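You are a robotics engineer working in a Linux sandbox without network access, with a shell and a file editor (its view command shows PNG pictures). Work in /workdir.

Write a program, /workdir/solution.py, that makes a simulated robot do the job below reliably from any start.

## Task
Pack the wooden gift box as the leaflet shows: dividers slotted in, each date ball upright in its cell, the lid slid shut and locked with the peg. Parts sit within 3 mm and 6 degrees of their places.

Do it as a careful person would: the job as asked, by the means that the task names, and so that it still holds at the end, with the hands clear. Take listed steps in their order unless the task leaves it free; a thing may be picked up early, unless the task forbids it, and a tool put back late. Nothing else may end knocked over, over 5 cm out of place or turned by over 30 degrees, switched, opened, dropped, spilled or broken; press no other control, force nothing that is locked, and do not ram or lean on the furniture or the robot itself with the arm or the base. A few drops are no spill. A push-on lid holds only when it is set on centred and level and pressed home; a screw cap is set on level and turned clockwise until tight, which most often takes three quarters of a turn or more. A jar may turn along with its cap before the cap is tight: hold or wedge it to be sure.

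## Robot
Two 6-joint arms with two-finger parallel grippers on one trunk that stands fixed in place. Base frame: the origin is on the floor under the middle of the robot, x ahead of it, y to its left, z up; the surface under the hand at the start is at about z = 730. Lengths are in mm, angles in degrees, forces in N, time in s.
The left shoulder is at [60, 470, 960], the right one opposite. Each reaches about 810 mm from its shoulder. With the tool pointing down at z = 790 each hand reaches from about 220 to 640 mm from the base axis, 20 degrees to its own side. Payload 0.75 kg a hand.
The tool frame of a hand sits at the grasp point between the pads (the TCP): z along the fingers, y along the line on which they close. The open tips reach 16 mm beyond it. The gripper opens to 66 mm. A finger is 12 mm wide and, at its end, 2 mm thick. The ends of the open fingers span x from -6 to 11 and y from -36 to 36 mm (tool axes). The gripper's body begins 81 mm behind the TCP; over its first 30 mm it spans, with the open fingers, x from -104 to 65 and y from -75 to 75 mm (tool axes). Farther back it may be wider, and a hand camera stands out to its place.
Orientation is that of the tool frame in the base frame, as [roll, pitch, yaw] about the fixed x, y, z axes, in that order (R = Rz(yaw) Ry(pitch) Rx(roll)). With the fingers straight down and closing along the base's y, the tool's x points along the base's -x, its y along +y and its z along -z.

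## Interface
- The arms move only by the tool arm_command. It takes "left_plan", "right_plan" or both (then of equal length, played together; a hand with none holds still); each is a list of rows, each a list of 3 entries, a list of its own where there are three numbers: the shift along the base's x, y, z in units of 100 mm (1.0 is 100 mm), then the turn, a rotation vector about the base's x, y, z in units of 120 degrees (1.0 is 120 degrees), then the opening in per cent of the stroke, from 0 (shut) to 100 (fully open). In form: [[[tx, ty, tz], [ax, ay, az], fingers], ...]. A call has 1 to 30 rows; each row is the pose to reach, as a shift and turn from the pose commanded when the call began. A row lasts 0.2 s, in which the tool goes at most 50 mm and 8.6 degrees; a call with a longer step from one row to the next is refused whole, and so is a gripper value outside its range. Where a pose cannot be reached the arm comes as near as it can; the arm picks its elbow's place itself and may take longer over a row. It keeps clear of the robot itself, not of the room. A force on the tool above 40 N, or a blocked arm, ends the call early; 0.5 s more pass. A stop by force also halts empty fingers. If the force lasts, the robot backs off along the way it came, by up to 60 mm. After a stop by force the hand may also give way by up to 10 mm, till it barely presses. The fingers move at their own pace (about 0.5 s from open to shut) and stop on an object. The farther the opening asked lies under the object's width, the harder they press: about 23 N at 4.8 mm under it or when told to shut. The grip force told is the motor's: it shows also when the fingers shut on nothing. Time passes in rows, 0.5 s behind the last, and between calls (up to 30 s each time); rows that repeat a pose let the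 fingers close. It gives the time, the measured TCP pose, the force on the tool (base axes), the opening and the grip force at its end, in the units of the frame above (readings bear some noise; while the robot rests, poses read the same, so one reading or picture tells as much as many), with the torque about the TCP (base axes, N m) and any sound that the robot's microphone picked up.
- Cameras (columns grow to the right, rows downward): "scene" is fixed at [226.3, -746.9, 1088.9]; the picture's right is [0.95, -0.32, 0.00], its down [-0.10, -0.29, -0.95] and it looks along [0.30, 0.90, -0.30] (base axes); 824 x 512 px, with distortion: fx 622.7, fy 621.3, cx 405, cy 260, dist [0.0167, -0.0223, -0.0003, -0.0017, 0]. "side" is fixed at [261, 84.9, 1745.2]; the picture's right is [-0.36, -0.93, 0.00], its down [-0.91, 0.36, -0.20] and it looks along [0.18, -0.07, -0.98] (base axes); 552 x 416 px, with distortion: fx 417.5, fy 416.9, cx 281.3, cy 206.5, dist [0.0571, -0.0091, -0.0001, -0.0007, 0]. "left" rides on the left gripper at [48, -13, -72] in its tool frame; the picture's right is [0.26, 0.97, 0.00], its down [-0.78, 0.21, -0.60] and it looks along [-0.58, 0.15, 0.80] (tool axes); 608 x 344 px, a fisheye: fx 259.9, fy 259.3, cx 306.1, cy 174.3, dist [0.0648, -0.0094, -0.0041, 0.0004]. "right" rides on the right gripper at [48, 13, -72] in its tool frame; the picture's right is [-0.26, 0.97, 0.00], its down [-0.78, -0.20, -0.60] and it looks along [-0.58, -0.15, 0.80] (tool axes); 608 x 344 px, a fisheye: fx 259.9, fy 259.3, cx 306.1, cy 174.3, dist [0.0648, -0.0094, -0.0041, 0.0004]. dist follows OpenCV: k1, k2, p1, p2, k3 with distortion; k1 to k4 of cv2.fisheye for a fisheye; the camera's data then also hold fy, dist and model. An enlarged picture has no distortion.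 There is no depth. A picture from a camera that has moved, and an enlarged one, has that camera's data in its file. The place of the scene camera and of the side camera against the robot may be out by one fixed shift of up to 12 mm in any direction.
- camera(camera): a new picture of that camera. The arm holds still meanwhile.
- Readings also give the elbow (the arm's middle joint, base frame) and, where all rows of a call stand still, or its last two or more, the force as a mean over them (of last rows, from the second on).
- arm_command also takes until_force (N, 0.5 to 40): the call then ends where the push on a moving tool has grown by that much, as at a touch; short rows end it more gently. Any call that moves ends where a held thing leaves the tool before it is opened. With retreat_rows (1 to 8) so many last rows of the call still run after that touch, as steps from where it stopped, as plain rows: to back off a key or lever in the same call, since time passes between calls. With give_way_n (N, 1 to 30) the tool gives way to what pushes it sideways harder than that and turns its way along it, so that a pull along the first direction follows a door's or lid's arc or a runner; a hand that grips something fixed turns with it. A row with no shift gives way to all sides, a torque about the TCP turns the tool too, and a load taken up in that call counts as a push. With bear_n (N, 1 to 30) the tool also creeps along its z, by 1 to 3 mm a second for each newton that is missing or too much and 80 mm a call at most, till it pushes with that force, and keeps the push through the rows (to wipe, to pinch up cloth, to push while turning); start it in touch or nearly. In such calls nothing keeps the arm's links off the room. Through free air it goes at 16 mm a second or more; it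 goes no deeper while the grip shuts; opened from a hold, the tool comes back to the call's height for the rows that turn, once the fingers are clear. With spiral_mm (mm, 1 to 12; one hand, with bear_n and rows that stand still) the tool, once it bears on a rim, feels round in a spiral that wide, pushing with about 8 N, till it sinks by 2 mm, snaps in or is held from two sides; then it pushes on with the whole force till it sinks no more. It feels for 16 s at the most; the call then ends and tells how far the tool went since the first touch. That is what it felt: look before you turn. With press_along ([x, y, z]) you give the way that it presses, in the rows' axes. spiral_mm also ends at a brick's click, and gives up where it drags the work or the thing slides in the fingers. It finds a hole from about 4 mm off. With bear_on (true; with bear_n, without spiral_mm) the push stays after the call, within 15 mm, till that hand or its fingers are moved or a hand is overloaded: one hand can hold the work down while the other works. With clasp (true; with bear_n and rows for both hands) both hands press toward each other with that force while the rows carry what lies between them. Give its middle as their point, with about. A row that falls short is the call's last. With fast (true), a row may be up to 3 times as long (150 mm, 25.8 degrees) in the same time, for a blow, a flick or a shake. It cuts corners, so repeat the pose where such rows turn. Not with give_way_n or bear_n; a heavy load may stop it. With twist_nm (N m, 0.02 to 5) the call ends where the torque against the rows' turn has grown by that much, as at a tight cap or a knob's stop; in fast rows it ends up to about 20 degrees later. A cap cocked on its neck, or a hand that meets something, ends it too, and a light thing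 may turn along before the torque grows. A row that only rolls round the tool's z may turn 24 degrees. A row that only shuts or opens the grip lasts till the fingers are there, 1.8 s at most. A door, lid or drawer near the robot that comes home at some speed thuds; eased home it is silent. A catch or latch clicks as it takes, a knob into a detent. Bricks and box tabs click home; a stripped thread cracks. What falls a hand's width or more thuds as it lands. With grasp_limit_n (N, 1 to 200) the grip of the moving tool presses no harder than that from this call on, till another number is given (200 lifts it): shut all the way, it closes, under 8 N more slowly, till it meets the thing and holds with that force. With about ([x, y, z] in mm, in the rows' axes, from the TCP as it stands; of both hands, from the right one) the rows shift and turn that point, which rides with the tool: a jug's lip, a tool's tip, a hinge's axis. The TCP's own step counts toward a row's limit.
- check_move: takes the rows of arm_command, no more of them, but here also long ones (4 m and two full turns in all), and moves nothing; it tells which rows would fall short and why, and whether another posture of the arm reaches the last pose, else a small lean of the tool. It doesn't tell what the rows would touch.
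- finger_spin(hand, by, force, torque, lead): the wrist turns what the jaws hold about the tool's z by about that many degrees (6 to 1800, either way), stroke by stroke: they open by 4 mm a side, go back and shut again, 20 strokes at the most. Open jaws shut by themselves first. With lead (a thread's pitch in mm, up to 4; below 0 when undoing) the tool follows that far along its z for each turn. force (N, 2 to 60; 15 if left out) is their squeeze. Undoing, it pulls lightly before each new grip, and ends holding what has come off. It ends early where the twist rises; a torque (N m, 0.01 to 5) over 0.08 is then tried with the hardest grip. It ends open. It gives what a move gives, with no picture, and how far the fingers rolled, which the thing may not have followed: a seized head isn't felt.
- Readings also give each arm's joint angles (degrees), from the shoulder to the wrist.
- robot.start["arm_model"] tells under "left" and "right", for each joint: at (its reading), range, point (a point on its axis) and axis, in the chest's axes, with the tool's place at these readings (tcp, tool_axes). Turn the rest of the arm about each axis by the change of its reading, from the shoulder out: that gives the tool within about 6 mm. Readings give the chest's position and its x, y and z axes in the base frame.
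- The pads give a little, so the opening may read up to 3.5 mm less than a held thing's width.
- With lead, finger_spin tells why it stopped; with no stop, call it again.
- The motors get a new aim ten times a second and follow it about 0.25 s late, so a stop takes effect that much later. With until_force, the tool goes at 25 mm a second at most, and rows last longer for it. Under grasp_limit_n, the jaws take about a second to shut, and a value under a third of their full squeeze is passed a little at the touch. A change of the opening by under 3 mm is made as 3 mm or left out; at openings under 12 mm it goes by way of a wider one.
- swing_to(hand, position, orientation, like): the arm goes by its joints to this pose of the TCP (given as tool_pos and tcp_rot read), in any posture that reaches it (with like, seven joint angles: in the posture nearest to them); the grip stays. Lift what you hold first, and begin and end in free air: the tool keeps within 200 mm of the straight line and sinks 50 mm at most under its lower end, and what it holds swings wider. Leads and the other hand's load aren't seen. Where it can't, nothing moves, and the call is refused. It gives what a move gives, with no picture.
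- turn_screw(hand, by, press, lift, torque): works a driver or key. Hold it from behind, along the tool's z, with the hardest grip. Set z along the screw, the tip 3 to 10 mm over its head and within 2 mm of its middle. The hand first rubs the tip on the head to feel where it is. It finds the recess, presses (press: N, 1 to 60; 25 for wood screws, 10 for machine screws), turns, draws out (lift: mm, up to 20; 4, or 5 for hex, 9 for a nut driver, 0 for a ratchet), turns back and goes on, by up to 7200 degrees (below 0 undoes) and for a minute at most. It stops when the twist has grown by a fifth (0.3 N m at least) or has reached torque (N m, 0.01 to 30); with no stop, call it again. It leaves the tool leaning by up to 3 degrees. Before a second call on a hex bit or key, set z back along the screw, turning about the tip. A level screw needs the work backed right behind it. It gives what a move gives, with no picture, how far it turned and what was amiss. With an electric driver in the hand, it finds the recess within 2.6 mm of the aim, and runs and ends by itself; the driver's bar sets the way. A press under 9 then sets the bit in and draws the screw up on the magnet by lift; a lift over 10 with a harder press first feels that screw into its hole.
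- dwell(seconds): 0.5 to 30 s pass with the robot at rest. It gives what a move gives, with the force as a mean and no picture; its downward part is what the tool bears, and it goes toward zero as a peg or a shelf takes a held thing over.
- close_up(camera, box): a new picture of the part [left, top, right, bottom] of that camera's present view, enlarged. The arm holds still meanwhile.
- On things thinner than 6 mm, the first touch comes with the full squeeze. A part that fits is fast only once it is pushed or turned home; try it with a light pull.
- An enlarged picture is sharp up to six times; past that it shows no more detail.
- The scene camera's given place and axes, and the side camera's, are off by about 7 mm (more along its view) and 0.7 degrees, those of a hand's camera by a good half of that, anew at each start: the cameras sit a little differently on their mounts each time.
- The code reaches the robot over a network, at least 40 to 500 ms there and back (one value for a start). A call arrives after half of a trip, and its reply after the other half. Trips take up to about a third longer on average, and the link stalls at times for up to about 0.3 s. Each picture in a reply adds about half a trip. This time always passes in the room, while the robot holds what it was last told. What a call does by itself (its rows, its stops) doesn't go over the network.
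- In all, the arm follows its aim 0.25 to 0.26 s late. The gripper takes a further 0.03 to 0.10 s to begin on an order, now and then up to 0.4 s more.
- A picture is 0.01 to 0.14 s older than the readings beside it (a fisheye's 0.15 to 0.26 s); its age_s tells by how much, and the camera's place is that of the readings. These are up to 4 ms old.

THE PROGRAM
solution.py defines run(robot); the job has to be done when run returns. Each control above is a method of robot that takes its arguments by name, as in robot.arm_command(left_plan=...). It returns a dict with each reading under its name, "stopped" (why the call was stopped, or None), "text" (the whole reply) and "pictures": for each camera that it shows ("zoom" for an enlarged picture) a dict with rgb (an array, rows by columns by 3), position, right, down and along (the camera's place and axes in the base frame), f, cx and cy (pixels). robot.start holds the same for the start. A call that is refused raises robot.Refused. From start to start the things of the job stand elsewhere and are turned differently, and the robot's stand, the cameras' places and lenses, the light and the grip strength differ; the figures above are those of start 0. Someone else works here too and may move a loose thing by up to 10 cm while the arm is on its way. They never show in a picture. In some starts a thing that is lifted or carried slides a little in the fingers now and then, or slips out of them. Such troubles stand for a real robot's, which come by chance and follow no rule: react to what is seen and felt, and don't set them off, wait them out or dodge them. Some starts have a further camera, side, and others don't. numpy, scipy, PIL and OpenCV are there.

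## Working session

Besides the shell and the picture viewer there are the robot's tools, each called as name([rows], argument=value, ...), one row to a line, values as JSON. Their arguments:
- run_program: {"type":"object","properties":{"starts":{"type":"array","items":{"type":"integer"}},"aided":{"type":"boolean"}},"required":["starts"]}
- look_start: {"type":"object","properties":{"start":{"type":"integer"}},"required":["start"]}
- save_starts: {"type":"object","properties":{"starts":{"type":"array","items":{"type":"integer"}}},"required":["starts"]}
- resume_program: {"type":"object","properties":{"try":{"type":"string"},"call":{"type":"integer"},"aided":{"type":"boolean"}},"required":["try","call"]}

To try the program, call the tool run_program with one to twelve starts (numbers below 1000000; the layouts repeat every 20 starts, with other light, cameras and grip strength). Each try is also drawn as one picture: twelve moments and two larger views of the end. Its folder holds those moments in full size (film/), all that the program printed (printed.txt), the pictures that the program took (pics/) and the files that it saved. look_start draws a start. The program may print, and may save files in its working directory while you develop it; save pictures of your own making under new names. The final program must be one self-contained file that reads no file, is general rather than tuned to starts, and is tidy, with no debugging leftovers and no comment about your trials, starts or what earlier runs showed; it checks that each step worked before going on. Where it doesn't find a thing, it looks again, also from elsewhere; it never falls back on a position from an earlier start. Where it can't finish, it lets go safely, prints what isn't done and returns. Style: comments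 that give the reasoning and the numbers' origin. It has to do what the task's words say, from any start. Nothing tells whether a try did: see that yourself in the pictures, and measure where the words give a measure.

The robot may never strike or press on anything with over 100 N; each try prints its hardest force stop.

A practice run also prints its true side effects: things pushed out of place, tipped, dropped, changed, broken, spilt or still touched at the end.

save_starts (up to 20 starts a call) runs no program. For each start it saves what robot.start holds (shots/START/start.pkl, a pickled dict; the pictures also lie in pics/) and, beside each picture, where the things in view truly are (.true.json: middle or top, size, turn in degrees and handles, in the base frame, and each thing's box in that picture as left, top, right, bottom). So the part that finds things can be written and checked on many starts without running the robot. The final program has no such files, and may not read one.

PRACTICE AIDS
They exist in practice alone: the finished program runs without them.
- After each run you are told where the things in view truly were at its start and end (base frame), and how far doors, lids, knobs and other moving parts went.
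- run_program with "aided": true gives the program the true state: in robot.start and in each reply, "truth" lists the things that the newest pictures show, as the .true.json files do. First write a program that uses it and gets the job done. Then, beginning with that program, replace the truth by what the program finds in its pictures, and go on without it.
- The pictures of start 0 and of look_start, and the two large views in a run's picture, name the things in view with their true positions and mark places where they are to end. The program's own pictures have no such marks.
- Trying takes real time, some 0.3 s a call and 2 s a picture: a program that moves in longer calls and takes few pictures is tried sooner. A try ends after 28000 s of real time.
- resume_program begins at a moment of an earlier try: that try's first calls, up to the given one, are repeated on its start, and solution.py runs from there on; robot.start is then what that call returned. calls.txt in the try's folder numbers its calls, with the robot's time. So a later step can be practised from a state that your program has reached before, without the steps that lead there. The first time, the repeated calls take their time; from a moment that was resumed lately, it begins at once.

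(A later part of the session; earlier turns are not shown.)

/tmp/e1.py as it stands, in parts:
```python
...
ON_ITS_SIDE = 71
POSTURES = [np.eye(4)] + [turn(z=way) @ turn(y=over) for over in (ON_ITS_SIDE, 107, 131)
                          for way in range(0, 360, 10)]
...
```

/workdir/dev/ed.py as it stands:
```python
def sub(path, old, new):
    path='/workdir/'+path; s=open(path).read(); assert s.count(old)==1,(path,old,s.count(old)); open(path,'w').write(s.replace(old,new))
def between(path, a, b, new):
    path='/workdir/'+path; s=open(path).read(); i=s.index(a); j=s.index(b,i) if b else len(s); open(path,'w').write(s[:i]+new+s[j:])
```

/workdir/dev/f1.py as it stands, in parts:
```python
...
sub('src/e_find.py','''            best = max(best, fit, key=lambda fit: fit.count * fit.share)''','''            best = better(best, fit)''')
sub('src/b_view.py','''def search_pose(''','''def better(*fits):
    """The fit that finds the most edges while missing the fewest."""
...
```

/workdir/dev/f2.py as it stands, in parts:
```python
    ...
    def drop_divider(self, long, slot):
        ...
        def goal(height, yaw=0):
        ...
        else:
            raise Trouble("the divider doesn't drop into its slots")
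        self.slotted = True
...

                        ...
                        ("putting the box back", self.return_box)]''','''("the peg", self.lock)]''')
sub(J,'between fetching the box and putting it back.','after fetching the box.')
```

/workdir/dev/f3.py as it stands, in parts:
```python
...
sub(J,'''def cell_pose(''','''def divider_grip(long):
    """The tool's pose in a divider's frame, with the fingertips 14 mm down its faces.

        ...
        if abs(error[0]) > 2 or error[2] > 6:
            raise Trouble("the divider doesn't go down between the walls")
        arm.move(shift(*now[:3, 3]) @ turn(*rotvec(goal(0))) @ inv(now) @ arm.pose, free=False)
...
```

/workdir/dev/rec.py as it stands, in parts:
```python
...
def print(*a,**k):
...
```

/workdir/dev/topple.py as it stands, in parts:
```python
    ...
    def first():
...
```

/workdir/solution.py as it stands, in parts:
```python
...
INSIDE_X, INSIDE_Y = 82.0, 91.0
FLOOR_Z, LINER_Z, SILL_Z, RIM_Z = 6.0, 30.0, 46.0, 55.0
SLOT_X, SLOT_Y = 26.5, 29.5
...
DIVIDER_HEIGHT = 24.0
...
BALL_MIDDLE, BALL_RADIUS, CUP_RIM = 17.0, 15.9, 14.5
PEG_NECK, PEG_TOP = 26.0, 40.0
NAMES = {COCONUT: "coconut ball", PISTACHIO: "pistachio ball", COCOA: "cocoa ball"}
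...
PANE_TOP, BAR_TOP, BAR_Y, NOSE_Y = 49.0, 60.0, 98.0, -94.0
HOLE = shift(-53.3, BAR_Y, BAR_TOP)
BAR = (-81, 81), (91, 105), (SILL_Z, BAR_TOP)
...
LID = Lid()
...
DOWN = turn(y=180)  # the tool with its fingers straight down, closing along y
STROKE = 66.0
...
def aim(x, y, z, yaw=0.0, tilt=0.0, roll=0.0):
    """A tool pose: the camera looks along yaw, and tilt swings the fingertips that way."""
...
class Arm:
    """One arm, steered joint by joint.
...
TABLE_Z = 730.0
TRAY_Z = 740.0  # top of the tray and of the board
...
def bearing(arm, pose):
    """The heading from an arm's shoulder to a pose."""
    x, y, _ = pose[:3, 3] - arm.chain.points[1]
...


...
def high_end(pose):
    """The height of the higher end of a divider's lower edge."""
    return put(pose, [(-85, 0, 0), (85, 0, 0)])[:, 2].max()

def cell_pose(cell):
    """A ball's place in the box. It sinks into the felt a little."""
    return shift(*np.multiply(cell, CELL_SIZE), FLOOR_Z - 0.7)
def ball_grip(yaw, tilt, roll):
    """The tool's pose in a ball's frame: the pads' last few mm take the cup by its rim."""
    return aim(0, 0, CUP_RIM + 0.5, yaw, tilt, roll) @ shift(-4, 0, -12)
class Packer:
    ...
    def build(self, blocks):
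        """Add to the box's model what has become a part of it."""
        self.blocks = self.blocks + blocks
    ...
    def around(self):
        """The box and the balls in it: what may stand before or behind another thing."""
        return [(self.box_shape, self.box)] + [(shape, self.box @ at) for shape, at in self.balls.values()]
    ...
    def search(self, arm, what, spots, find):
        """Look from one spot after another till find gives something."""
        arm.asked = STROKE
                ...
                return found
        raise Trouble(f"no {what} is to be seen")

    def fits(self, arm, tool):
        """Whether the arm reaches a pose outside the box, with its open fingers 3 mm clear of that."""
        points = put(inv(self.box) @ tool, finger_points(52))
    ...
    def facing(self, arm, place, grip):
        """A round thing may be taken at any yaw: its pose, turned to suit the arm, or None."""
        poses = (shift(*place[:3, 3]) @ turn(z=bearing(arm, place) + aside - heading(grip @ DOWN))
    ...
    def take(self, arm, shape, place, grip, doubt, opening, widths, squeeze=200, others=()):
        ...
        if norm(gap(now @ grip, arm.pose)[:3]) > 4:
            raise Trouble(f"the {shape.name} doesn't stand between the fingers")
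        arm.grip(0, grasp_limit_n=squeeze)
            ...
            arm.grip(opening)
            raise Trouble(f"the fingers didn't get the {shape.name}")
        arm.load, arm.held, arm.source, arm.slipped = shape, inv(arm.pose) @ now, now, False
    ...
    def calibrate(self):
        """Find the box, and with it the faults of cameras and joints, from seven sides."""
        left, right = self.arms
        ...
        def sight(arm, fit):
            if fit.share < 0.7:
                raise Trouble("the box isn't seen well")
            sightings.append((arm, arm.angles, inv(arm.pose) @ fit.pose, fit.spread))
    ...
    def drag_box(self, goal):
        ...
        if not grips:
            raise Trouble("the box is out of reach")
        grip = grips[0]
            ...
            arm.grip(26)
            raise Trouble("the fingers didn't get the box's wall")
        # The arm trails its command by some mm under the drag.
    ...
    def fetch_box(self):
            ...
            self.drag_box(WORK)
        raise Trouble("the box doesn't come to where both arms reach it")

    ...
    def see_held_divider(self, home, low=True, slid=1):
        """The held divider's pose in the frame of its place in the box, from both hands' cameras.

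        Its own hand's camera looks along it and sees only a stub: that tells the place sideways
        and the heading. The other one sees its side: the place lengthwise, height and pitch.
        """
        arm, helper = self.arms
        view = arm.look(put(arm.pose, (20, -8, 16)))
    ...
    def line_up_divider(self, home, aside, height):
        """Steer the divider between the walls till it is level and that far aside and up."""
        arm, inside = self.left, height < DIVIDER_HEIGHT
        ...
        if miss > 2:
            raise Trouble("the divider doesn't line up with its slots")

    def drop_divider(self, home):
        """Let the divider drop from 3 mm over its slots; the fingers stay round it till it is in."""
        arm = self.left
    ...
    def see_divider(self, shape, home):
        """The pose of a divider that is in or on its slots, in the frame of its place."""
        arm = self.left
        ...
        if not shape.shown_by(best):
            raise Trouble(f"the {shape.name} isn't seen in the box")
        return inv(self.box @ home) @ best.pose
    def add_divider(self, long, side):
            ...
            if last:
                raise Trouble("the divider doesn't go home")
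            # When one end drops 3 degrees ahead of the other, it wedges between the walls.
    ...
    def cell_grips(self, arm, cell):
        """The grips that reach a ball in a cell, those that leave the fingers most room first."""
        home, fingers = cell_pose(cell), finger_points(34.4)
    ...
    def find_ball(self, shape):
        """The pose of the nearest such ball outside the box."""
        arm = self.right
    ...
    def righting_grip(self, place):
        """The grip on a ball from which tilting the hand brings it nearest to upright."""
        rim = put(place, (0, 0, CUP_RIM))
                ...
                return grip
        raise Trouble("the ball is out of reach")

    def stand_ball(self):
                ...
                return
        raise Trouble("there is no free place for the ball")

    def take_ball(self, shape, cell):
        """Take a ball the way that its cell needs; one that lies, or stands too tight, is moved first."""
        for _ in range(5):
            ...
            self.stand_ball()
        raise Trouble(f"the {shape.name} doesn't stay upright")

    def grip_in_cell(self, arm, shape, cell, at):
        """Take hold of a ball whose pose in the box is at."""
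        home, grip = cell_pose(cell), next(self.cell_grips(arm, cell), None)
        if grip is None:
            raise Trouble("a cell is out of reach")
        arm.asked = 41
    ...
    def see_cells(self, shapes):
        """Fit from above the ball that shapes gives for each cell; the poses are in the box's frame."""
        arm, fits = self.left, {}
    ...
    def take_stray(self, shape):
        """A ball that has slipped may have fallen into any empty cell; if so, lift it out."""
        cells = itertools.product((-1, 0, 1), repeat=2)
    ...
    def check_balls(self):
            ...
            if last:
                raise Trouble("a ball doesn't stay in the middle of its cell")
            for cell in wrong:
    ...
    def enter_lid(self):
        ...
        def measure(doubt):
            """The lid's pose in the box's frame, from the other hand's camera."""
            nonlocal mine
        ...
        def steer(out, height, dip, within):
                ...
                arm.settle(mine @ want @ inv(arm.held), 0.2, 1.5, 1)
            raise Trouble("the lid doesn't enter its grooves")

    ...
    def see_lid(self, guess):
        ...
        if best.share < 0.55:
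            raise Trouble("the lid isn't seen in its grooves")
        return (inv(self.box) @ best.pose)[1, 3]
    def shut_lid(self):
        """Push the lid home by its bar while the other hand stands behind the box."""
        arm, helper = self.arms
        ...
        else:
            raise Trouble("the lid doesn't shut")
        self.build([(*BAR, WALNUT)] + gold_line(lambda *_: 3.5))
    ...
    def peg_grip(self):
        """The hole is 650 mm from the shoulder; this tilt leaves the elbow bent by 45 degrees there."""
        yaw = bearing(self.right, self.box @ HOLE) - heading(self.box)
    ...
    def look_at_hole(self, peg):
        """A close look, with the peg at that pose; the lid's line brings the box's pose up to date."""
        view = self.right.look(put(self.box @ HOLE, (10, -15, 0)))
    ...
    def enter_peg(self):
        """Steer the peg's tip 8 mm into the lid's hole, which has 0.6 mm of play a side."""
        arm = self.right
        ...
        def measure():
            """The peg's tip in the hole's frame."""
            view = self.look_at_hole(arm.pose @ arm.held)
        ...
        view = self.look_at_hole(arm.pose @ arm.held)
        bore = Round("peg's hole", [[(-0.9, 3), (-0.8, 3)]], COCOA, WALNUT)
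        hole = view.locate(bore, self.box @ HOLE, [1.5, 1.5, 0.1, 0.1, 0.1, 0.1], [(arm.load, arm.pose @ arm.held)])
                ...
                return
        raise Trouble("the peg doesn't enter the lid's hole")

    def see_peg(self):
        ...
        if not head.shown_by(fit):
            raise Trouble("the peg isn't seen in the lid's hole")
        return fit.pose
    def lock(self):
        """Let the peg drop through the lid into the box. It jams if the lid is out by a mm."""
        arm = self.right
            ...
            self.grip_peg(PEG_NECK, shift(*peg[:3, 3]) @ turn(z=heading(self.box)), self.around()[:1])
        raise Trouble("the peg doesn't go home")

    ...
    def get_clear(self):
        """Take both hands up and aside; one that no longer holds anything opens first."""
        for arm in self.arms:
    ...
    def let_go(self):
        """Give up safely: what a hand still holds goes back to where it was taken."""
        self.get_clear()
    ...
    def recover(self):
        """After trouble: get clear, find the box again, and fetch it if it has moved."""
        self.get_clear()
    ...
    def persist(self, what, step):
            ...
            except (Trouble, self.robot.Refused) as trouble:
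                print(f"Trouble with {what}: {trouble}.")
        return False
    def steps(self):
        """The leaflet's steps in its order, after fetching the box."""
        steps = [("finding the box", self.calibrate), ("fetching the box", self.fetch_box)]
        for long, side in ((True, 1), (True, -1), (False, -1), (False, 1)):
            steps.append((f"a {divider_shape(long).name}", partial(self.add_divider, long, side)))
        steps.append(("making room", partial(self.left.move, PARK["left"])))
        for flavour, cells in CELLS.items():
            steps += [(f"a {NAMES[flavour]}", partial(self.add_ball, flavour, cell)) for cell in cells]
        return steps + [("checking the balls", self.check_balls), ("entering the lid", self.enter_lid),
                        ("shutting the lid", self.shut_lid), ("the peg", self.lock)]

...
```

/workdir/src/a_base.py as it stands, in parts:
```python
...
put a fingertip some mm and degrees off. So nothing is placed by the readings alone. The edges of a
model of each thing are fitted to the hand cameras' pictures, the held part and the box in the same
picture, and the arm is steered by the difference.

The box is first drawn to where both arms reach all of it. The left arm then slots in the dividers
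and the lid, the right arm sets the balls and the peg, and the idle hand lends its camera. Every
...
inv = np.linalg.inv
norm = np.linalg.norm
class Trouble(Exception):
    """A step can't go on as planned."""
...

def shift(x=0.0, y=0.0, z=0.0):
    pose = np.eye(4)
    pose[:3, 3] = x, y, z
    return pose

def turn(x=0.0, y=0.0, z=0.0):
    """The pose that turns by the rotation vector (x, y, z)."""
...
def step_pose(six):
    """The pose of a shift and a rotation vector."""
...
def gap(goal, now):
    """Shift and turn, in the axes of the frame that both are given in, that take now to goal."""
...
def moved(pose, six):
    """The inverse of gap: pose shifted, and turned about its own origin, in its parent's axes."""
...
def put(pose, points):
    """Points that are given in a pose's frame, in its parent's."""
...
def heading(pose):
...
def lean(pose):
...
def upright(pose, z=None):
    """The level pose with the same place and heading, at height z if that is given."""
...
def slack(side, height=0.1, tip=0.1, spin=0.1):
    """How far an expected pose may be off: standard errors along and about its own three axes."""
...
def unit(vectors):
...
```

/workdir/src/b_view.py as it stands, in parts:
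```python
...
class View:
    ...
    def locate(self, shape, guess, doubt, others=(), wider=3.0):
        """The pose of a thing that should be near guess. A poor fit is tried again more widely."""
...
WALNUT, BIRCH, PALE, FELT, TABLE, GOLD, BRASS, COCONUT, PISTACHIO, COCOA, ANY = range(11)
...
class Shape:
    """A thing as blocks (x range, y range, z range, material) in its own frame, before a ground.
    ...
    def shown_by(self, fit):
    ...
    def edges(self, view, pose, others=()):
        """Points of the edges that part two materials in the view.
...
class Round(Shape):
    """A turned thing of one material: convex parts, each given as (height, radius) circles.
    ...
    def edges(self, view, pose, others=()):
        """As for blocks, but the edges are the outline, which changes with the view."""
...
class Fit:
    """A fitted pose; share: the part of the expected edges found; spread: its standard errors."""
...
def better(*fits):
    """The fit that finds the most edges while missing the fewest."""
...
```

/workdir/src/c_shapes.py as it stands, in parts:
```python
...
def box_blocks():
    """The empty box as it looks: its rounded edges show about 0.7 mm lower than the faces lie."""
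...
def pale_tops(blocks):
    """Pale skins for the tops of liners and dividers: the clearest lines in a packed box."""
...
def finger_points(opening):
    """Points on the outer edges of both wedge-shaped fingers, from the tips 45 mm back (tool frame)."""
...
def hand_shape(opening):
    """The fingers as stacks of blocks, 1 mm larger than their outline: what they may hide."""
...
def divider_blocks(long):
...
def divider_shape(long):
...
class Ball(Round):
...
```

```bash
cd /workdir && python3 - <<'EOF'
import sys; sys.path.insert(0,'dev')
from ed import *
sub('src/b_view.py','pictures\n\n\nclass View','pictures\n\nclass View')
sub('src/a_base.py','poses\n\n\ndef shift','poses\n\ndef shift')
EOF
cat > src/f_job.py <<'EOF'


# ---------------------------------------------------------------- the job

# The leaflet's view from above, as (row from near to far, column from right to left).
CELLS = {COCONUT: [(1, 1), (0, 0), (-1, -1)], PISTACHIO: [(-1, 1), (0, -1), (1, 0)],
         COCOA: [(1, -1), (-1, 0), (0, 1)]}
CELL_SIZE = 2 * SLOT_X, 2 * SLOT_Y
# With the box here the right arm reaches its far left cell, and the left arm all of its slots.
WORK = shift(378, 28, TABLE_Z)
# Where a hand waits: high over its own side of the table, out of the other's way.
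PARK = {"left": aim(420, 350, 920, -90), "right": aim(440, -260, 900, 10)}
# The tool's pose in a divider's frame: over its middle, the fingertips 14 mm down its faces.
DIVIDER_GRIP = shift(-3, 0, 26) @ turn(x=180)
# Within these tilts the gripper's body and its camera pass over the balls on the tray.
TILTS = range(-20, 36, 5)
# 4 N hold a ball; from 7 N on it would keep a dent. A grip on its cup's rim reads 31 to 34 mm.
BALL_SQUEEZE, BALL_WIDTHS = 4, (28, 36)
FULL_SQUEEZE = 200  # lifts the limit


def bearing(arm, pose):
    """The heading from an arm's shoulder to a pose."""
    x, y, _ = pose[:3, 3] - arm.chain.points[1]
    return np.degrees(np.arctan2(y, x))


def divider_pose(long, side):
    """A divider's place in the box: long ones run along y, short ones along x."""
    if long:
        return shift(side * SLOT_X, 0, FLOOR_Z) @ turn(z=90)
    return shift(0, side * SLOT_Y, FLOOR_Z) @ turn(z=180)


def askew(home):
    """The wrist's turn that takes a divider's ends 8 mm off the walls, its side to the right hand."""
    return turn(z=-25 if np.isclose(heading(home), 90) else 25)


def high_end(pose):
    """The height of the higher end of a divider's lower edge."""
    return put(pose, [(-85, 0, 0), (85, 0, 0)])[:, 2].max()


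def cell_pose(cell):
    """A ball's place in the box. It sinks into the felt a little."""
    return shift(*np.multiply(cell, CELL_SIZE), FLOOR_Z - 0.7)


def ball_grip(yaw, tilt, roll):
    """The tool's pose in a ball's frame: the pads' last few mm take the cup by its rim."""
    return grasp(0, 0, CUP_RIM + 0.5, yaw, tilt, roll, depth=4)


def lid_pose(out, height, dip):
    """The lid that far out of the box, its nose that high over the sill and dipped by dip degrees."""
    return shift(0, NOSE_Y + out, SILL_Z + height) @ turn(x=dip) @ shift(0, -NOSE_Y, -SILL_Z)


class Packer:
    """The job's steps, with what they have achieved so far. Each can be begun again after trouble."""

    def __init__(self, robot):
        self.robot = robot
        self.arms = self.left, self.right = Arm(robot, "left"), Arm(robot, "right")
        self.box = None  # its pose
        self.blocks = []  # its model
        self.build(box_blocks())
        self.balls = {}  # cell: (shape, pose in the box)
        self.vacant = []  # places that balls were taken from
        self.calibrated = False
        self.slotted = False  # the present divider stands between the walls
        self.shut = False
        self.pegged = False  # the peg has been let go in the lid's hole

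    # -------- shared means

    def build(self, blocks):
        """Add to the box's model what has become a part of it."""
        self.blocks = self.blocks + blocks
        self.box_shape = Shape("box", self.blocks, fewest=45)

    def packed(self):
        return [(shape, self.box @ at) for shape, at in self.balls.values()]

    def bare_box(self):
        return [(self.box_shape, self.box)]

    def around(self):
        """The box and the balls in it: what may stand before or behind another thing."""
        return self.bare_box() + self.packed()

    def see_box(self, view, off, others=()):
        """Update the box's pose as this camera in this posture sees it; it may be off by off mm.

        It stands on the table, so only the calibration's rest of error lifts or tips it.
        """
        self.box = view.locate(self.box_shape, upright(self.box, TABLE_Z), slack(off, 1.5, 0.5, 0.6 * off),
                               self.packed() + list(others), wider=[3, 3, 1, 1, 1, 3])

    def see_load(self, arm, view, doubt, others=()):
        """The pose of what an arm holds. Twice the doubt off, it has slid in the fingers."""
        pose = view.locate(arm.load, arm.pose @ arm.held, doubt, others)
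        if np.abs(gap(inv(arm.held) @ inv(arm.pose) @ pose, np.eye(4)) / doubt).max() > 2:
            arm.held = inv(arm.pose) @ pose
        return pose

    def search(self, arm, what, spots, find):
        """Look from one spot after another till find gives something."""
        arm.asked = STROKE
        for spot in filter(arm.reaches, spots):
            arm.move(spot)
            found = find()
            if found is not None:
                return found
        raise Trouble(f"no {what} is to be seen")

    def fits(self, arm, tool):
        """Whether the arm reaches a pose outside the box, with its open fingers 3 mm clear of that."""
        points = put(inv(self.box) @ tool, finger_points(52))
        return not (np.abs(points) < (94, 108, RIM_Z + 3)).all(1).any() and arm.reaches(tool)

    def facing(self, arm, place, grip):
        """A round thing may be taken at any yaw: its pose, turned to suit the arm, or None."""
        poses = (shift(*place[:3, 3]) @ turn(z=bearing(arm, place) + aside - heading(grip @ DOWN))
                 for aside in (0, 20, 40, -20, 60))
        return next((pose for pose in poses if self.fits(arm, pose @ grip)), None)

    def take(self, arm, shape, place, grip, doubt, opening, widths, squeeze=FULL_SQUEEZE, others=()):
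        """Come down on a thing seen at place and grip it; two looks on the way show if it was moved.

        grip is the tool's pose in the thing's frame, widths the openings that a good grip reads.
        """
        arm.asked = max(opening, 52)  # wide, so that the camera sees between the fingers
        arm.move(shift(z=45) @ place @ grip)
        place = arm.look(put(place @ grip, TIPS)).locate(shape, place, doubt, others)
        arm.asked = opening
        arm.move(place @ grip, pace=12)
        arm.settle(place @ grip, 0.8, 1)
        now = arm.peer().locate(shape, place, 0.4 * doubt, others)
        if norm(gap(now @ grip, arm.pose)[:3]) > 4:  # under half a pad's width
            raise Trouble(f"the {shape.name} doesn't stand between the fingers")
        arm.grip(0, grasp_limit_n=squeeze)
        if not widths[0] < arm.opening < widths[1]:
            arm.grip(opening)
            raise Trouble(f"the fingers didn't get the {shape.name}")
        arm.load, arm.held, arm.source, arm.slipped = shape, inv(arm.pose) @ now, now, False

    # -------- the box

    def calibrate(self):
        """Find the box, and with it the faults of cameras and joints, from seven sides."""
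        left, right = self.arms
        # Here the fingers show against the wood, and a swing makes each arm's command known.
        left.swing(aim(440, 110, 950, 0, -10))
        right.swing(aim(420, -300, 900))
        for arm in self.arms:
            if not arm.calibrate_eye():
                arm.rise(-40)
                arm.calibrate_eye()
        sightings = []

        def note(arm, fit):
            sightings.append((arm, arm.angles, inv(arm.pose) @ fit.pose, fit.spread))
            self.box = calibrate_joints(self.arms, sightings, self.box)

        def find(arm):
            fit = find_box(arm.look(), self.box_shape)
            return fit if fit.share > 0.7 and fit.count > 200 else None

        def go_round(arm, spots):
            """Views with unlike yaws and tilts tell the joints' offsets from one another."""
            for spot in spots:
                arm.move(shift(*self.box[:3, 3]) @ spot)
                fit = arm.look().fit(self.box_shape, self.box, slack(6, 3, 1, 2))
                if fit.share < 0.7:
                    raise Trouble("the box isn't seen well")
                note(arm, fit)
            arm.move(PARK[arm.side])

        spots = (aim(420, 105, 930, -45), aim(440, 110, 950, 0, -10), aim(470, 170, 930, -90),
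                 aim(400, 30, 930, -60))
        fit = self.search(left, "box", spots, partial(find, left))
        self.box = upright(fit.pose, TABLE_Z)
        note(left, fit)
        go_round(left, [aim(-110, 60, 170, -25), aim(-70, 30, 130, -90, 15), aim(-20, 150, 150, -80)])
        spots = (shift(*self.box[:3, 3]) @ aim(-110, y, 170, 45, 10) for y in (-130, -90, -170))
        note(right, self.search(right, "box", spots, partial(find, right)))
        go_round(right, [aim(-130, -50, 130, 10, 25), aim(-30, -140, 130, 90, 20)])
        self.build(pale_tops(self.blocks))
        self.calibrated = True

    def free_arm(self):
        return self.right if self.left.load else self.left

    def find_box_again(self):
        arm = self.free_arm()

        def find():
            view = arm.look()
            fit = view.fit(self.box_shape, self.box, slack(5, 3, 0.5, 3), self.packed())
            if fit.share < 0.65:
                fit = find_box(view, self.box_shape, self.shut)
            return fit.pose if fit.share > 0.55 and fit.count > 150 else None

        spots = [WORK @ aim(x, arm.sign * y, 180, arm.sign * yaw)
                 for x, y, yaw in ((22, 110, -90), (102, 130, -90), (2, 60, -30))]
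        self.box = self.search(arm, "box", spots, find)

    def drag_box(self, goal):
        """Slide the box over the table, held by its near wall (9 mm thick) above the liner."""
        arm = self.free_arm()
        grips = (grasp(-INSIDE_X - 4.5, 0, LINER_Z + 9, -90 * arm.sign, tilt) for tilt in range(5, 36, 5))
        grip = next((grip for grip in grips if arm.reaches(self.box @ grip) and arm.reaches(goal @ grip)), None)
        if grip is None:
            raise Trouble("the box is out of reach")
        arm.asked = 26
        arm.move(self.box @ shift(z=45) @ grip)
        self.see_box(arm.look(), 4)
        arm.move(self.box @ grip, pace=12)
        arm.settle(self.box @ grip, 1.5, 1)
        arm.grip(0, grasp_limit_n=FULL_SQUEEZE)
        if not 3 < arm.opening < 11:
            arm.grip(26)
            raise Trouble("the fingers didn't get the box's wall")
        # The arm trails its command by some mm under the drag.
        beyond = shift(*(5 * unit(goal[:3, 3] - self.box[:3, 3]))) @ goal
        arm.move(beyond @ inv(upright(self.box, TABLE_Z)) @ arm.pose, pace=8, free=False)
        self.box = goal
        arm.grip(26)
        arm.rise(60)
        arm.asked = STROKE
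        arm.move(goal @ aim(0, 130 * arm.sign, 160, -90 * arm.sign))
        self.see_box(arm.look(), 5)

    def fetch_box(self):
        for _ in range(3):
            error = gap(self.box, WORK)
            # So much the arms' reach has to spare at the farthest cell and slot.
            if abs(error[0]) < 16 and abs(error[1]) < 11 and abs(error[5]) < 5:
                return
            self.drag_box(WORK)
        raise Trouble("the box doesn't come to where both arms reach it")

    # -------- dividers

    def grip_divider(self, shape, place):
        """The opening of 22 mm passes between dividers that stand 32 mm apart."""
        arm = self.left
        self.take(arm, shape, place, DIVIDER_GRIP, slack(3, 2, 0.5, 1), 22, (0.8, 5), others=self.around())
        # The shut fingers have brought it into their middle plane.
        slid = gap(DIVIDER_GRIP @ arm.held, np.eye(4))
        arm.held = inv(DIVIDER_GRIP) @ step_pose(slid * (1, 0, 1, 0, 1, 0))

    def take_divider(self, long):
        arm, shape = self.left, divider_shape(long)

        def find():
            under = (*arm.pose[:2, 3], TRAY_Z + DIVIDER_HEIGHT)
            found = find_dividers(arm.look(under), under)
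            # A finger may hide an end or the notches, so the kind is told again from right above.
            for fit, _ in sorted(found, key=lambda one: (one[1] != long, -one[0].count)):
                arm.move(upright(fit.pose, TRAY_Z) @ shift(55, 0, 125) @ turn(x=180))
                closer = fit_divider(arm.look(put(fit.pose, (20, 0, DIVIDER_HEIGHT))), fit.pose)
                if closer and closer[1] == long:
                    return closer[0].pose
            return None

        # Over the left side of the table, tilted back so that the fingers hide less of it.
        spots = aim(370, 330, 910, -90, -10), aim(420, 310, 930, -90, -10), aim(340, 350, 930, -80, -5)
        self.grip_divider(shape, upright(self.search(arm, shape.name, spots, find), TRAY_Z))
        arm.rise(70)

    def see_held_divider(self, home, low=True, slid=1):
        """The held divider's pose in the frame of its place in the box, from both hands' cameras.

        Its own hand's camera looks along it and sees only a stub: that tells the place sideways
        and the heading. The other one sees its side: the place lengthwise, height and pitch.
        slid scales how far it may have slid between the pads.
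        """
        arm, helper = self.arms
        view = arm.look(put(arm.pose, (20, -8, 16)))
        own = arm.pose @ arm.held
        if low:
            # From this near too little of the box shows to tell its lean; that stays as last seen.
            self.box = view.locate(self.box_shape, self.box, slack(1.5, 0.2, 0.02, 1), [(arm.load, own)])
        else:
            self.see_box(view, 3, [(arm.load, own)])
        fit = view.fit(arm.load, own, [0.5, 0.2, 0.7, 0.2, 0.5, 0.15], self.around())
        own = fit.pose if arm.load.shown_by(fit) else own
        view = helper.look(put(self.box, (0, 0, 35)), 240)
        view.hands.append((hand_shape(arm.opening), arm.pose))
        box = view.locate(self.box_shape, upright(self.box), slack(3, 2, 0.5, 0.7), [(arm.load, own)])
        link = self.box @ inv(box)  # the two arms' errors differ; the box is common to both
        doubt = [2, 0.03, 2.5 * slid, 0.1, 1.5 * slid, 0.03]
        now = link @ view.locate(arm.load, inv(link) @ own, doubt, [(self.box_shape, box)])
        arm.held = inv(arm.pose) @ now
        return inv(self.box @ home) @ now

    def lower_divider(self, home):
        """Bring the divider from over the rim to between the walls, 4 mm over its slots.

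        It is only 1 mm shorter than the box is wide. So it goes down askew, and only the wrist,
        which moves smoothly, turns it straight.
        """
        arm, low = self.left, DIVIDER_HEIGHT + 4

        def tool(height):
            return self.box @ home @ shift(z=height) @ inv(arm.held) @ askew(home)

        arm.move(tool(64))
        self.see_held_divider(home, low=False, slid=1.5)
        arm.settle(tool(60), 1.5, 3)
        arm.move(tool(low + 3), pace=10)
        for _ in range(7):
            arm.settle(tool(low), 0.3, 1.6, 2)
            self.see_held_divider(home)
            straight = inv(self.box @ home) @ arm.pose @ inv(askew(home)) @ arm.held
            along, aside, height, _, pitch, _ = np.abs(gap(straight, shift(z=low)))
            height += 1.5 * pitch  # a degree of pitch lowers an end by 1.5 mm
            if along < 0.6 and aside < 1.5 and height < 2.6:
                break
        # The soft arm and the loose box give way by 2 mm.
        if along > 2 or height > 4:
            raise Trouble("the divider doesn't go down between the walls")
        self.slotted = True
        arm.move(arm.pose @ inv(askew(home)), free=False)

    def line_up_divider(self, home, aside, height):
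        """Steer the divider between the walls till it is level and that far aside and up."""
        arm, inside = self.left, height < DIVIDER_HEIGHT
        for _ in range(8):
            now = self.see_held_divider(home)
            error = np.abs(gap(now, shift(0, aside, height)))
            # A degree of heading shifts the ends by 1.5 mm; the slots have 0.5 mm of play a side.
            miss = 0 if inside else error[1] + 1.5 * error[5]
            if (miss < 0.65 and error[2] < 2.2 and error[4] < 1) or miss > 10:
                break
            # Lengthwise the walls have it now; to pull against them would only drag the box.
            arm.settle(self.box @ home @ shift(now[0, 3], aside, height) @ inv(arm.held), 0.15, 2, 1)
        if miss > 2:
            raise Trouble("the divider doesn't line up with its slots")

    def drop_divider(self, home):
        """Let the divider drop from 3 mm over its slots; the fingers stay round it till it is in."""
        arm = self.left
        shape = arm.load
        try:
            # The measure may be off by as much as the slots' play, so after a miss the aim varies.
            for aside in (0, 0, 0.7, -0.7, 1.4, -1.4):
                self.line_up_divider(home, aside, DIVIDER_HEIGHT + 3)
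                arm.release(12)
                arm.grip(0)
                # Fingers that shut on nothing tell that it has dropped.
                if arm.opening < 0.8:
                    return
                arm.load, arm.held = shape, arm.held @ shift(z=-6)
                if high_end(self.see_held_divider(home, slid=2)) < DIVIDER_HEIGHT - 3:
                    return
            raise Trouble("the divider doesn't drop into its slots")
        except Trouble:
            # Drawn straight up between the walls it might wedge and lift the box.
            if arm.load:
                arm.move(self.box @ home @ shift(z=DIVIDER_HEIGHT + 4) @ inv(arm.held), free=False)
                arm.move(arm.pose @ askew(home), free=False)
                self.slotted = False
            raise

    def see_divider(self, shape, home):
        """The pose of a divider that is in or on its slots, in the frame of its place."""
        arm = self.left
        arm.asked = STROKE
        arm.move(self.box @ aim(-60, 70, 130, -45))  # over a corner, both kinds show their sides
        view = arm.look(put(self.box, (0, 0, 20)), 260)
        self.see_box(view, 2, [(shape, self.box @ home)])
        best = Fit(self.box)
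        for out in (0, 0.5, 1):  # the farther out of its slots, the less they guide it
            if best.share < 0.75:
                prior = self.box @ home @ shift(z=out * DIVIDER_HEIGHT)
                doubt = [0.5, 0.5 + 2 * out, 5, 1, 2, 0.3 + out]
                best = better(best, view.fit(shape, prior, doubt, self.around()))
        if not shape.shown_by(best):
            raise Trouble(f"the {shape.name} isn't seen in the box")
        return inv(self.box @ home) @ best.pose

    def add_divider(self, long, side):
        arm, helper = self.arms
        shape, home = divider_shape(long), divider_pose(long, side)
        helper.asked = STROKE
        helper.move(self.box @ aim(-150, -190, 140, 57, 15))  # clear of the other hand's body
        if not self.slotted:
            if not arm.load:
                self.take_divider(long)
            self.lower_divider(home)
            self.drop_divider(home)
        for last in (False, False, False, True):
            if arm.opening < 12:
                arm.release(12)
                arm.rise(45)
            seat = self.see_divider(shape, home)
            if high_end(seat) < 2.5:  # 3 mm are allowed
                break
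            if last:
                raise Trouble("the divider doesn't go home")
            # When one end drops 3 degrees ahead of the other, it wedges between the walls.
            self.grip_divider(shape, self.box @ home @ seat)
            if high_end(seat) < DIVIDER_HEIGHT - 2:
                self.line_up_divider(home, 0, 4)
            else:
                self.drop_divider(home)
        self.slotted = False
        # Like the liners, it looks a little lower than it is.
        corners = (put(home, np.array(block[:3]).T).round(3) for block in divider_blocks(long))
        blocks = [(*np.minimum(pair, (np.inf, np.inf, LINER_Z - 0.4)).T, BIRCH) for pair in corners]
        self.build(blocks + pale_tops(blocks))

    # -------- balls outside the box

    def see_ball(self, shape, place):
        """The pose of a ball that stands or lies near place, from two sides; None if it has gone."""
        arm, misfits, view = self.right, 0, None
        for side in (-45, 45):
            over = shift(*place[:3, 3]) @ turn(z=bearing(arm, place))
            spot = next(filter(arm.reaches, (over @ aim(5, side, 85, 0, tilt) for tilt in (5, 20, 35))), None)
            if spot is not None:
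                arm.move(spot)
                view = arm.look(put(place, (0, 0, BALL_MIDDLE)))
                place = view.fit(shape, place, slack(7, 4), self.around()).pose
                misfits += posture_misfits(view, shape, put(place, (0, 0, BALL_MIDDLE)))
        if view is None:
            return None
        # The right posture leads by 0.2 or more. Only a fallen ball lies, so standing gets half of that.
        misfits[0] -= 0.1
        place = shift(*put(place, (0, 0, BALL_MIDDLE))) @ POSTURES[misfits.argmin()] @ shift(z=-BALL_MIDDLE)
        fit = view.fit(shape, place, slack(3, 3), self.around())
        return fit.pose if fit.share > 0.45 else None

    def find_ball(self, shape):
        """The pose of the nearest such ball outside the box."""
        arm = self.right

        def find():
            # The outline of a standing ball fits only a third of one that lies.
            found = find_round(arm.look(), shape, 18, 16.5, arm.pose[:2, 3], 240, self.around(), least=0.3)
            places = [fit.pose for fit in found if np.abs((inv(self.box) @ fit.pose)[:2, 3]).max() > 105]
            places.sort(key=lambda place: norm(place[:3, 3] - arm.chain.points[1]))
            poses = (self.see_ball(shape, place) for place in places)
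            return next((pose for pose in poses if pose is not None), None)

        # Over the right side of the table, then farther and farther round it.
        spots = [aim(x, y, 895, yaw, tilt) for x, y, yaw, tilt in
                 ((450, -215, 10, 0), (520, -215, 10, 0), (430, -150, 10, 0), (430, -310, 20, 0),
                  (540, -290, 20, 0), (340, -230, 10, 0), (560, -20, 45, 20), (500, -400, 10, 0))]
        return self.search(arm, shape.name, spots, find)

    def lift_ball(self, shape, place, grip):
        """Take a ball, lift it over the box's rim, and see how it sits in the fingers."""
        arm = self.right
        self.take(arm, shape, place, grip, slack(4, 3), 52, BALL_WIDTHS, BALL_SQUEEZE)
        self.vacant.append(put(place, (0, 0, BALL_MIDDLE)) - (0, 0, BALL_MIDDLE))
        arm.rise(58)
        arm.held = inv(arm.pose) @ arm.peer().locate(shape, arm.pose @ arm.held, slack(2, 1))

    def righting_grip(self, place):
        """The grip on a ball from which tilting the hand brings it nearest to upright."""
        rim = put(place, (0, 0, CUP_RIM))
        grips = [inv(place) @ grasp(*rim, yaw, tilt, depth=5) for yaw in range(-60, 150, 10) for tilt in TILTS]
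        grips.sort(key=lambda grip: min(lean(aim(0, 0, 0, 0, tilt) @ inv(grip)) for tilt in TILTS))
        for grip in grips:
            if self.fits(self.right, place @ grip):
                return grip
        raise Trouble("the ball is out of reach")

    def stand_ball(self):
        """Set the held ball on a vacant place: upright, or else on its side for a second round.

        From a lean of under 34 degrees its weight is still over the cup's foot, and rights it.
        """
        arm, options = self.right, []
        for (number, place), aside, tilt in itertools.product(enumerate(self.vacant), (0, 20, 40, -20), TILTS):
            ball = aim(0, 0, 0, bearing(arm, shift(*place)) + aside, tilt) @ arm.held
            x, y, _ = put(ball, (0, 0, BALL_MIDDLE))
            lowest = put(ball, arm.load.parts[0])[:, 2].min()
            rank = round(lean(ball) if lean(ball) < 30 else 30 + abs(lean(ball) - ON_ITS_SIDE))
            options.append((rank, number, shift(*(place - (x, y, lowest - 2))) @ ball @ inv(arm.held)))
        for _, number, tool in sorted(options, key=lambda option: option[:2]):
            if self.fits(arm, tool):
                arm.move(shift(z=70) @ tool)
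                arm.move(tool, pace=8)
                arm.settle(tool, 3, 1.5)
                arm.release(56)
                self.vacant.pop(number)
                arm.rise(70)
                return
        raise Trouble("there is no free place for the ball")

    def take_ball(self, shape, cell):
        """Take a ball the way that its cell needs; one that lies, or stands too tight, is moved first."""
        for _ in range(5):
            place = self.find_ball(shape)
            for grip in self.cell_grips(self.right, cell) if lean(place) < 30 else ():
                turned = self.facing(self.right, place, grip)
                if turned is not None:
                    self.lift_ball(shape, turned, grip)
                    return
            self.lift_ball(shape, place, self.righting_grip(place))
            self.stand_ball()
        raise Trouble(f"the {shape.name} doesn't stay upright")

    # -------- balls in the box

    def cell_grips(self, arm, cell):
        """The grips that reach a ball in a cell, those that leave the fingers most room first."""
        home, fingers = cell_pose(cell), finger_points(34.4)  # as wide as the cup's rim

        def room(angles):
            """The fingers' least distance from the cell's sides (50 by 56 mm) and the box's walls."""
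            grip = ball_grip(*angles)
            points = put(shift(z=3) @ grip, fingers)
            x, y, z = put(home, points).T
            aside = np.c_[25 - abs(points[:, 0]), 28 - abs(points[:, 1]),
                          INSIDE_X - abs(x), INSIDE_Y + y, INSIDE_Y - y]
            above = z[:, None] - [LINER_Z, LINER_Z, RIM_Z, RIM_Z, SILL_Z]
            clear = np.hypot(aside.clip(0), above.clip(0)) + np.maximum(aside, above).clip(None, 0)
            # The camera has to see the ball's middle over the rim.
            sight = (grip @ arm.eye)[:3, 3] - (0, 0, BALL_MIDDLE)
            at_rim = put(home, sight * (RIM_Z - FLOOR_Z - BALL_MIDDLE) / sight[2])
            hidden = max(0, *(np.abs(at_rim[:2]) + 5 - (INSIDE_X, INSIDE_Y)))
            # Ties go to grips without roll, and with the wrist near the middle of its range.
            return clear.min() - 0.15 * hidden - 0.05 * abs(angles[2]) - 0.005 * abs(angles[0] + 20 * arm.sign)

        options = itertools.product(-arm.sign * np.arange(-40, 100, 10), range(-10, 31, 5), (-5, 0, 5))
        grips = (ball_grip(*angles) for angles in sorted(options, key=room, reverse=True)[:150])
        return (grip for grip in grips if arm.reaches(self.box @ home @ grip))

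    def regrip_ball(self, arm, shape, pose):
        """Shut the fingers on the ball at that pose in a cell; tells whether they got it."""
        arm.grip(0, grasp_limit_n=BALL_SQUEEZE)
        if arm.opening < BALL_WIDTHS[0]:
            arm.grip(39)
            return False
        arm.load, arm.held = shape, inv(arm.pose) @ pose
        return True

    def grip_in_cell(self, arm, shape, cell, at):
        """Take hold of a ball whose pose in the box is at."""
        home, grip = cell_pose(cell), next(self.cell_grips(arm, cell), None)
        if grip is None:
            raise Trouble("a cell is out of reach")
        arm.asked = 41
        # Halfway to the ball, and 4 mm high, the open fingers clear both it and the cell's sides.
        over = shift(*np.clip(gap(at, home)[:2] / 2, -3.5, 3.5), 4) @ home
        arm.move(self.box @ over @ shift(z=70) @ grip)
        arm.move(self.box @ over @ shift(z=24) @ grip, pace=12)
        self.see_box(arm.peer(), 3)
        arm.settle(self.box @ over @ shift(z=16) @ grip, 0.6, 2)
        arm.move(self.box @ over @ grip, pace=4, free=False)
        if not self.regrip_ball(arm, shape, self.box @ at):
            raise Trouble(f"the fingers didn't get the {shape.name}")

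    def see_cells(self, shapes):
        """Fit from above the ball that shapes gives for each cell; the poses are in the box's frame."""
        arm, fits = self.left, {}
        arm.asked = STROKE
        self.right.move(PARK["right"])
        for column in (1, 0, -1):
            middle = self.box @ cell_pose((0, column))
            arm.move(middle @ aim(0, 25, 120, -90, 10))
            view = arm.look(put(middle, (0, 0, BALL_MIDDLE)))
            self.see_box(view, 2)
            for cell in (cell for cell in shapes if cell[1] == column):
                # It is either near the middle, or anywhere in the cell.
                fit = partial(view.fit, shapes[cell], self.box @ cell_pose(cell), others=self.bare_box())
                fits[cell] = better(fit(slack(2.5), enough=0.55), fit(slack(6), enough=0.55))
                fits[cell].pose = inv(self.box) @ fits[cell].pose
        return fits

    def take_stray(self, shape):
        """A ball that has slipped may have fallen into any empty cell; if so, lift it out."""
        cells = itertools.product((-1, 0, 1), repeat=2)
        fits = self.see_cells({cell: shape for cell in cells if cell not in self.balls})
        self.left.move(PARK["left"])
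        for cell, fit in sorted(fits.items(), key=lambda item: -item[1].share):
            # The lines of an empty cell mimic a quarter of a ball's outline. A ball has 12 mm of room.
            if shape.shown_by(fit) and np.abs(gap(fit.pose, cell_pose(cell))[:2]).max() < 15:
                self.grip_in_cell(self.right, shape, cell, fit.pose)
                self.right.rise(75)
                break

    def set_ball_down(self, arm, cell):
        """From 2.5 mm over the floor: centre the ball, let go, and check before the fingers leave."""
        shape, home = arm.load, cell_pose(cell)
        self.balls.pop(cell, None)

        def look(ball):
            view = arm.peer()
            self.see_box(view, 1.5, [(shape, ball)])
            return view

        try:
            for last in (False, False, True):
                for _ in range(3):
                    now = arm.pose @ arm.held
                    fit = look(now).fit(shape, now, slack(1.5, 0.7), self.around(), 0.5)
                    # A dark ball before a dark wall may not show; it is then where the hand has it.
                    now = fit.pose if shape.shown_by(fit) else now
                    error = gap(self.box @ home @ shift(z=2.5), now)[:3]
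                    if norm(error[:2]) < 0.9 and abs(error[2]) < 1.5:
                        break
                    arm.settle(shift(*error) @ arm.pose, 0.3, 1.5, 1)
                arm.release(39)  # 2 mm off the cup on each side, and still clear of the dividers
                fit = look(now).fit(shape, self.box @ home, slack(1.5), self.around(), 0.5)
                if last or not shape.shown_by(fit) or norm(gap(self.box @ home, fit.pose)[:2]) < 1.3:
                    break
                # If it has slid down in the fingers, their tips would now pinch it above its middle.
                if put(inv(fit.pose) @ arm.pose, TIPS)[2] > BALL_MIDDLE - 1:
                    break
                if not self.regrip_ball(arm, shape, fit.pose):
                    break
        finally:
            # Even after trouble it stays in its cell; all balls are measured again before the lid.
            self.balls[cell], arm.load = (shape, home), None
        arm.rise(75)

    def add_ball(self, flavour, cell):
        arm, shape, home = self.right, Ball(flavour), cell_pose(cell)
        if cell in self.balls:
            return
        if arm.slipped and not arm.load:
            self.take_stray(shape)
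        if arm.load:
            self.stand_ball()  # after trouble, how it sits in the fingers isn't known
        self.take_ball(shape, cell)
        # It passes 12 mm over the rim, and is seen against its cell from just over the other balls.
        arm.carry(self.box @ home @ shift(z=62))
        arm.carry(self.box @ home @ shift(z=40), pace=12)
        view = arm.peer()
        self.see_box(view, 3, [(shape, arm.pose @ arm.held)])
        arm.held = inv(arm.pose) @ self.see_load(arm, view, slack(1.5, 0.7), self.around())
        arm.carry(self.box @ home @ shift(z=12), pace=8)
        arm.settle(self.box @ home @ shift(z=12) @ inv(arm.held), 0.6, 2)
        arm.carry(self.box @ home @ shift(z=2.5), pace=5, free=False)
        self.set_ball_down(arm, cell)

    def check_balls(self):
        """Measure all balls, and centre anew those that are off."""
        for last in (False, False, False, True):
            shapes = {cell: shape for cell, (shape, _) in self.balls.items()}
            self.balls = {cell: (shapes[cell], fit.pose) for cell, fit in self.see_cells(shapes).items()}
            # The measure is good to about 0.6 mm, and 3 mm are allowed.
            wrong = [cell for cell, (_, at) in self.balls.items()
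                     if norm(gap(at, cell_pose(cell))[:2]) > (2.4 if last else 1.8)]
            if not wrong:
                return
            if last:
                raise Trouble("a ball doesn't stay in the middle of its cell")
            for cell in wrong:
                arm, other = self.arms if cell[1] >= 0 else self.arms[::-1]
                other.move(PARK[other.side])
                shape, at = self.balls[cell]
                self.grip_in_cell(arm, shape, cell, at)
                self.set_ball_down(arm, cell)

    # -------- the lid

    def take_lid(self):
        """Take the lid by its bar (14 mm thick), unless it already lies in its grooves."""
        arm = self.left

        def find():
            # Its pane lies on its rests on the board, in its grooves, between these, or on the table.
            fit = find_lid(arm.look(), (TRAY_Z + 13, TABLE_Z + PANE_TOP, TRAY_Z + 26, TABLE_Z + 10))
            return fit.pose if fit.share > 0.7 and fit.count > 300 else None

        # Over the left side of the table, and nearer to the box.
        spots = [aim(*at, -90) for at in ((510, 370, 910), (400, 290, 930), (450, 360, 930), (560, 400, 920))]
        place = self.search(arm, "lid", spots, find)
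        nose = put(inv(self.box) @ place, (0, NOSE_Y, SILL_Z))
        if abs(nose[0]) < 10 and nose[1] < 65 and abs(nose[2] - SILL_Z) < 7 and lean(place) < 5:
            return
        place = place if lean(place) > 3 else upright(place)  # a slighter lean is the fit's error
        self.take(arm, LID, place, grasp(0, BAR_Y, PANE_TOP + 2.5), slack(3, 2, 0.6, 1), 30, (10, 16))
        if nose[1] < 100:  # its nose is caught in the box: draw it out before lifting it
            arm.move(shift(*((100 - nose[1]) * place[:3, 1])) @ arm.pose, pace=8, free=False)
        arm.rise(TABLE_Z + RIM_Z + 15 - put(place, (0, 0, SILL_Z))[2])
        arm.held = inv(arm.pose) @ arm.look().locate(LID, arm.pose @ arm.held, [2, 2, 2, 2, 1, 1])

    def enter_lid(self):
        """Lay the lid's nose on the sill and slide it 50 mm into its grooves."""
        arm, helper = self.arms
        if not arm.load:
            self.take_lid()
        if not arm.load:
            return
        mine = self.box  # the box's pose by this arm's reckoning, not the helper's
        helper.asked = STROKE
        helper.move(self.box @ aim(0, -10, 130, 90, 25))

        def measure(off):
            """The lid's pose in the box's frame, from the other hand's camera."""
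            nonlocal mine
            guess = inv(mine) @ arm.pose @ arm.held
            view = helper.look(put(self.box, (0, BAR_Y, SILL_Z)), 260)
            self.see_box(view, 2, [(LID, self.box @ guess)])
            doubt = off * np.array([1, 1, 1, 0.5, 0.3, 0.3])
            now = inv(self.box) @ view.locate(LID, self.box @ guess, doubt, self.around())
            mine = arm.pose @ arm.held @ inv(now)
            return now

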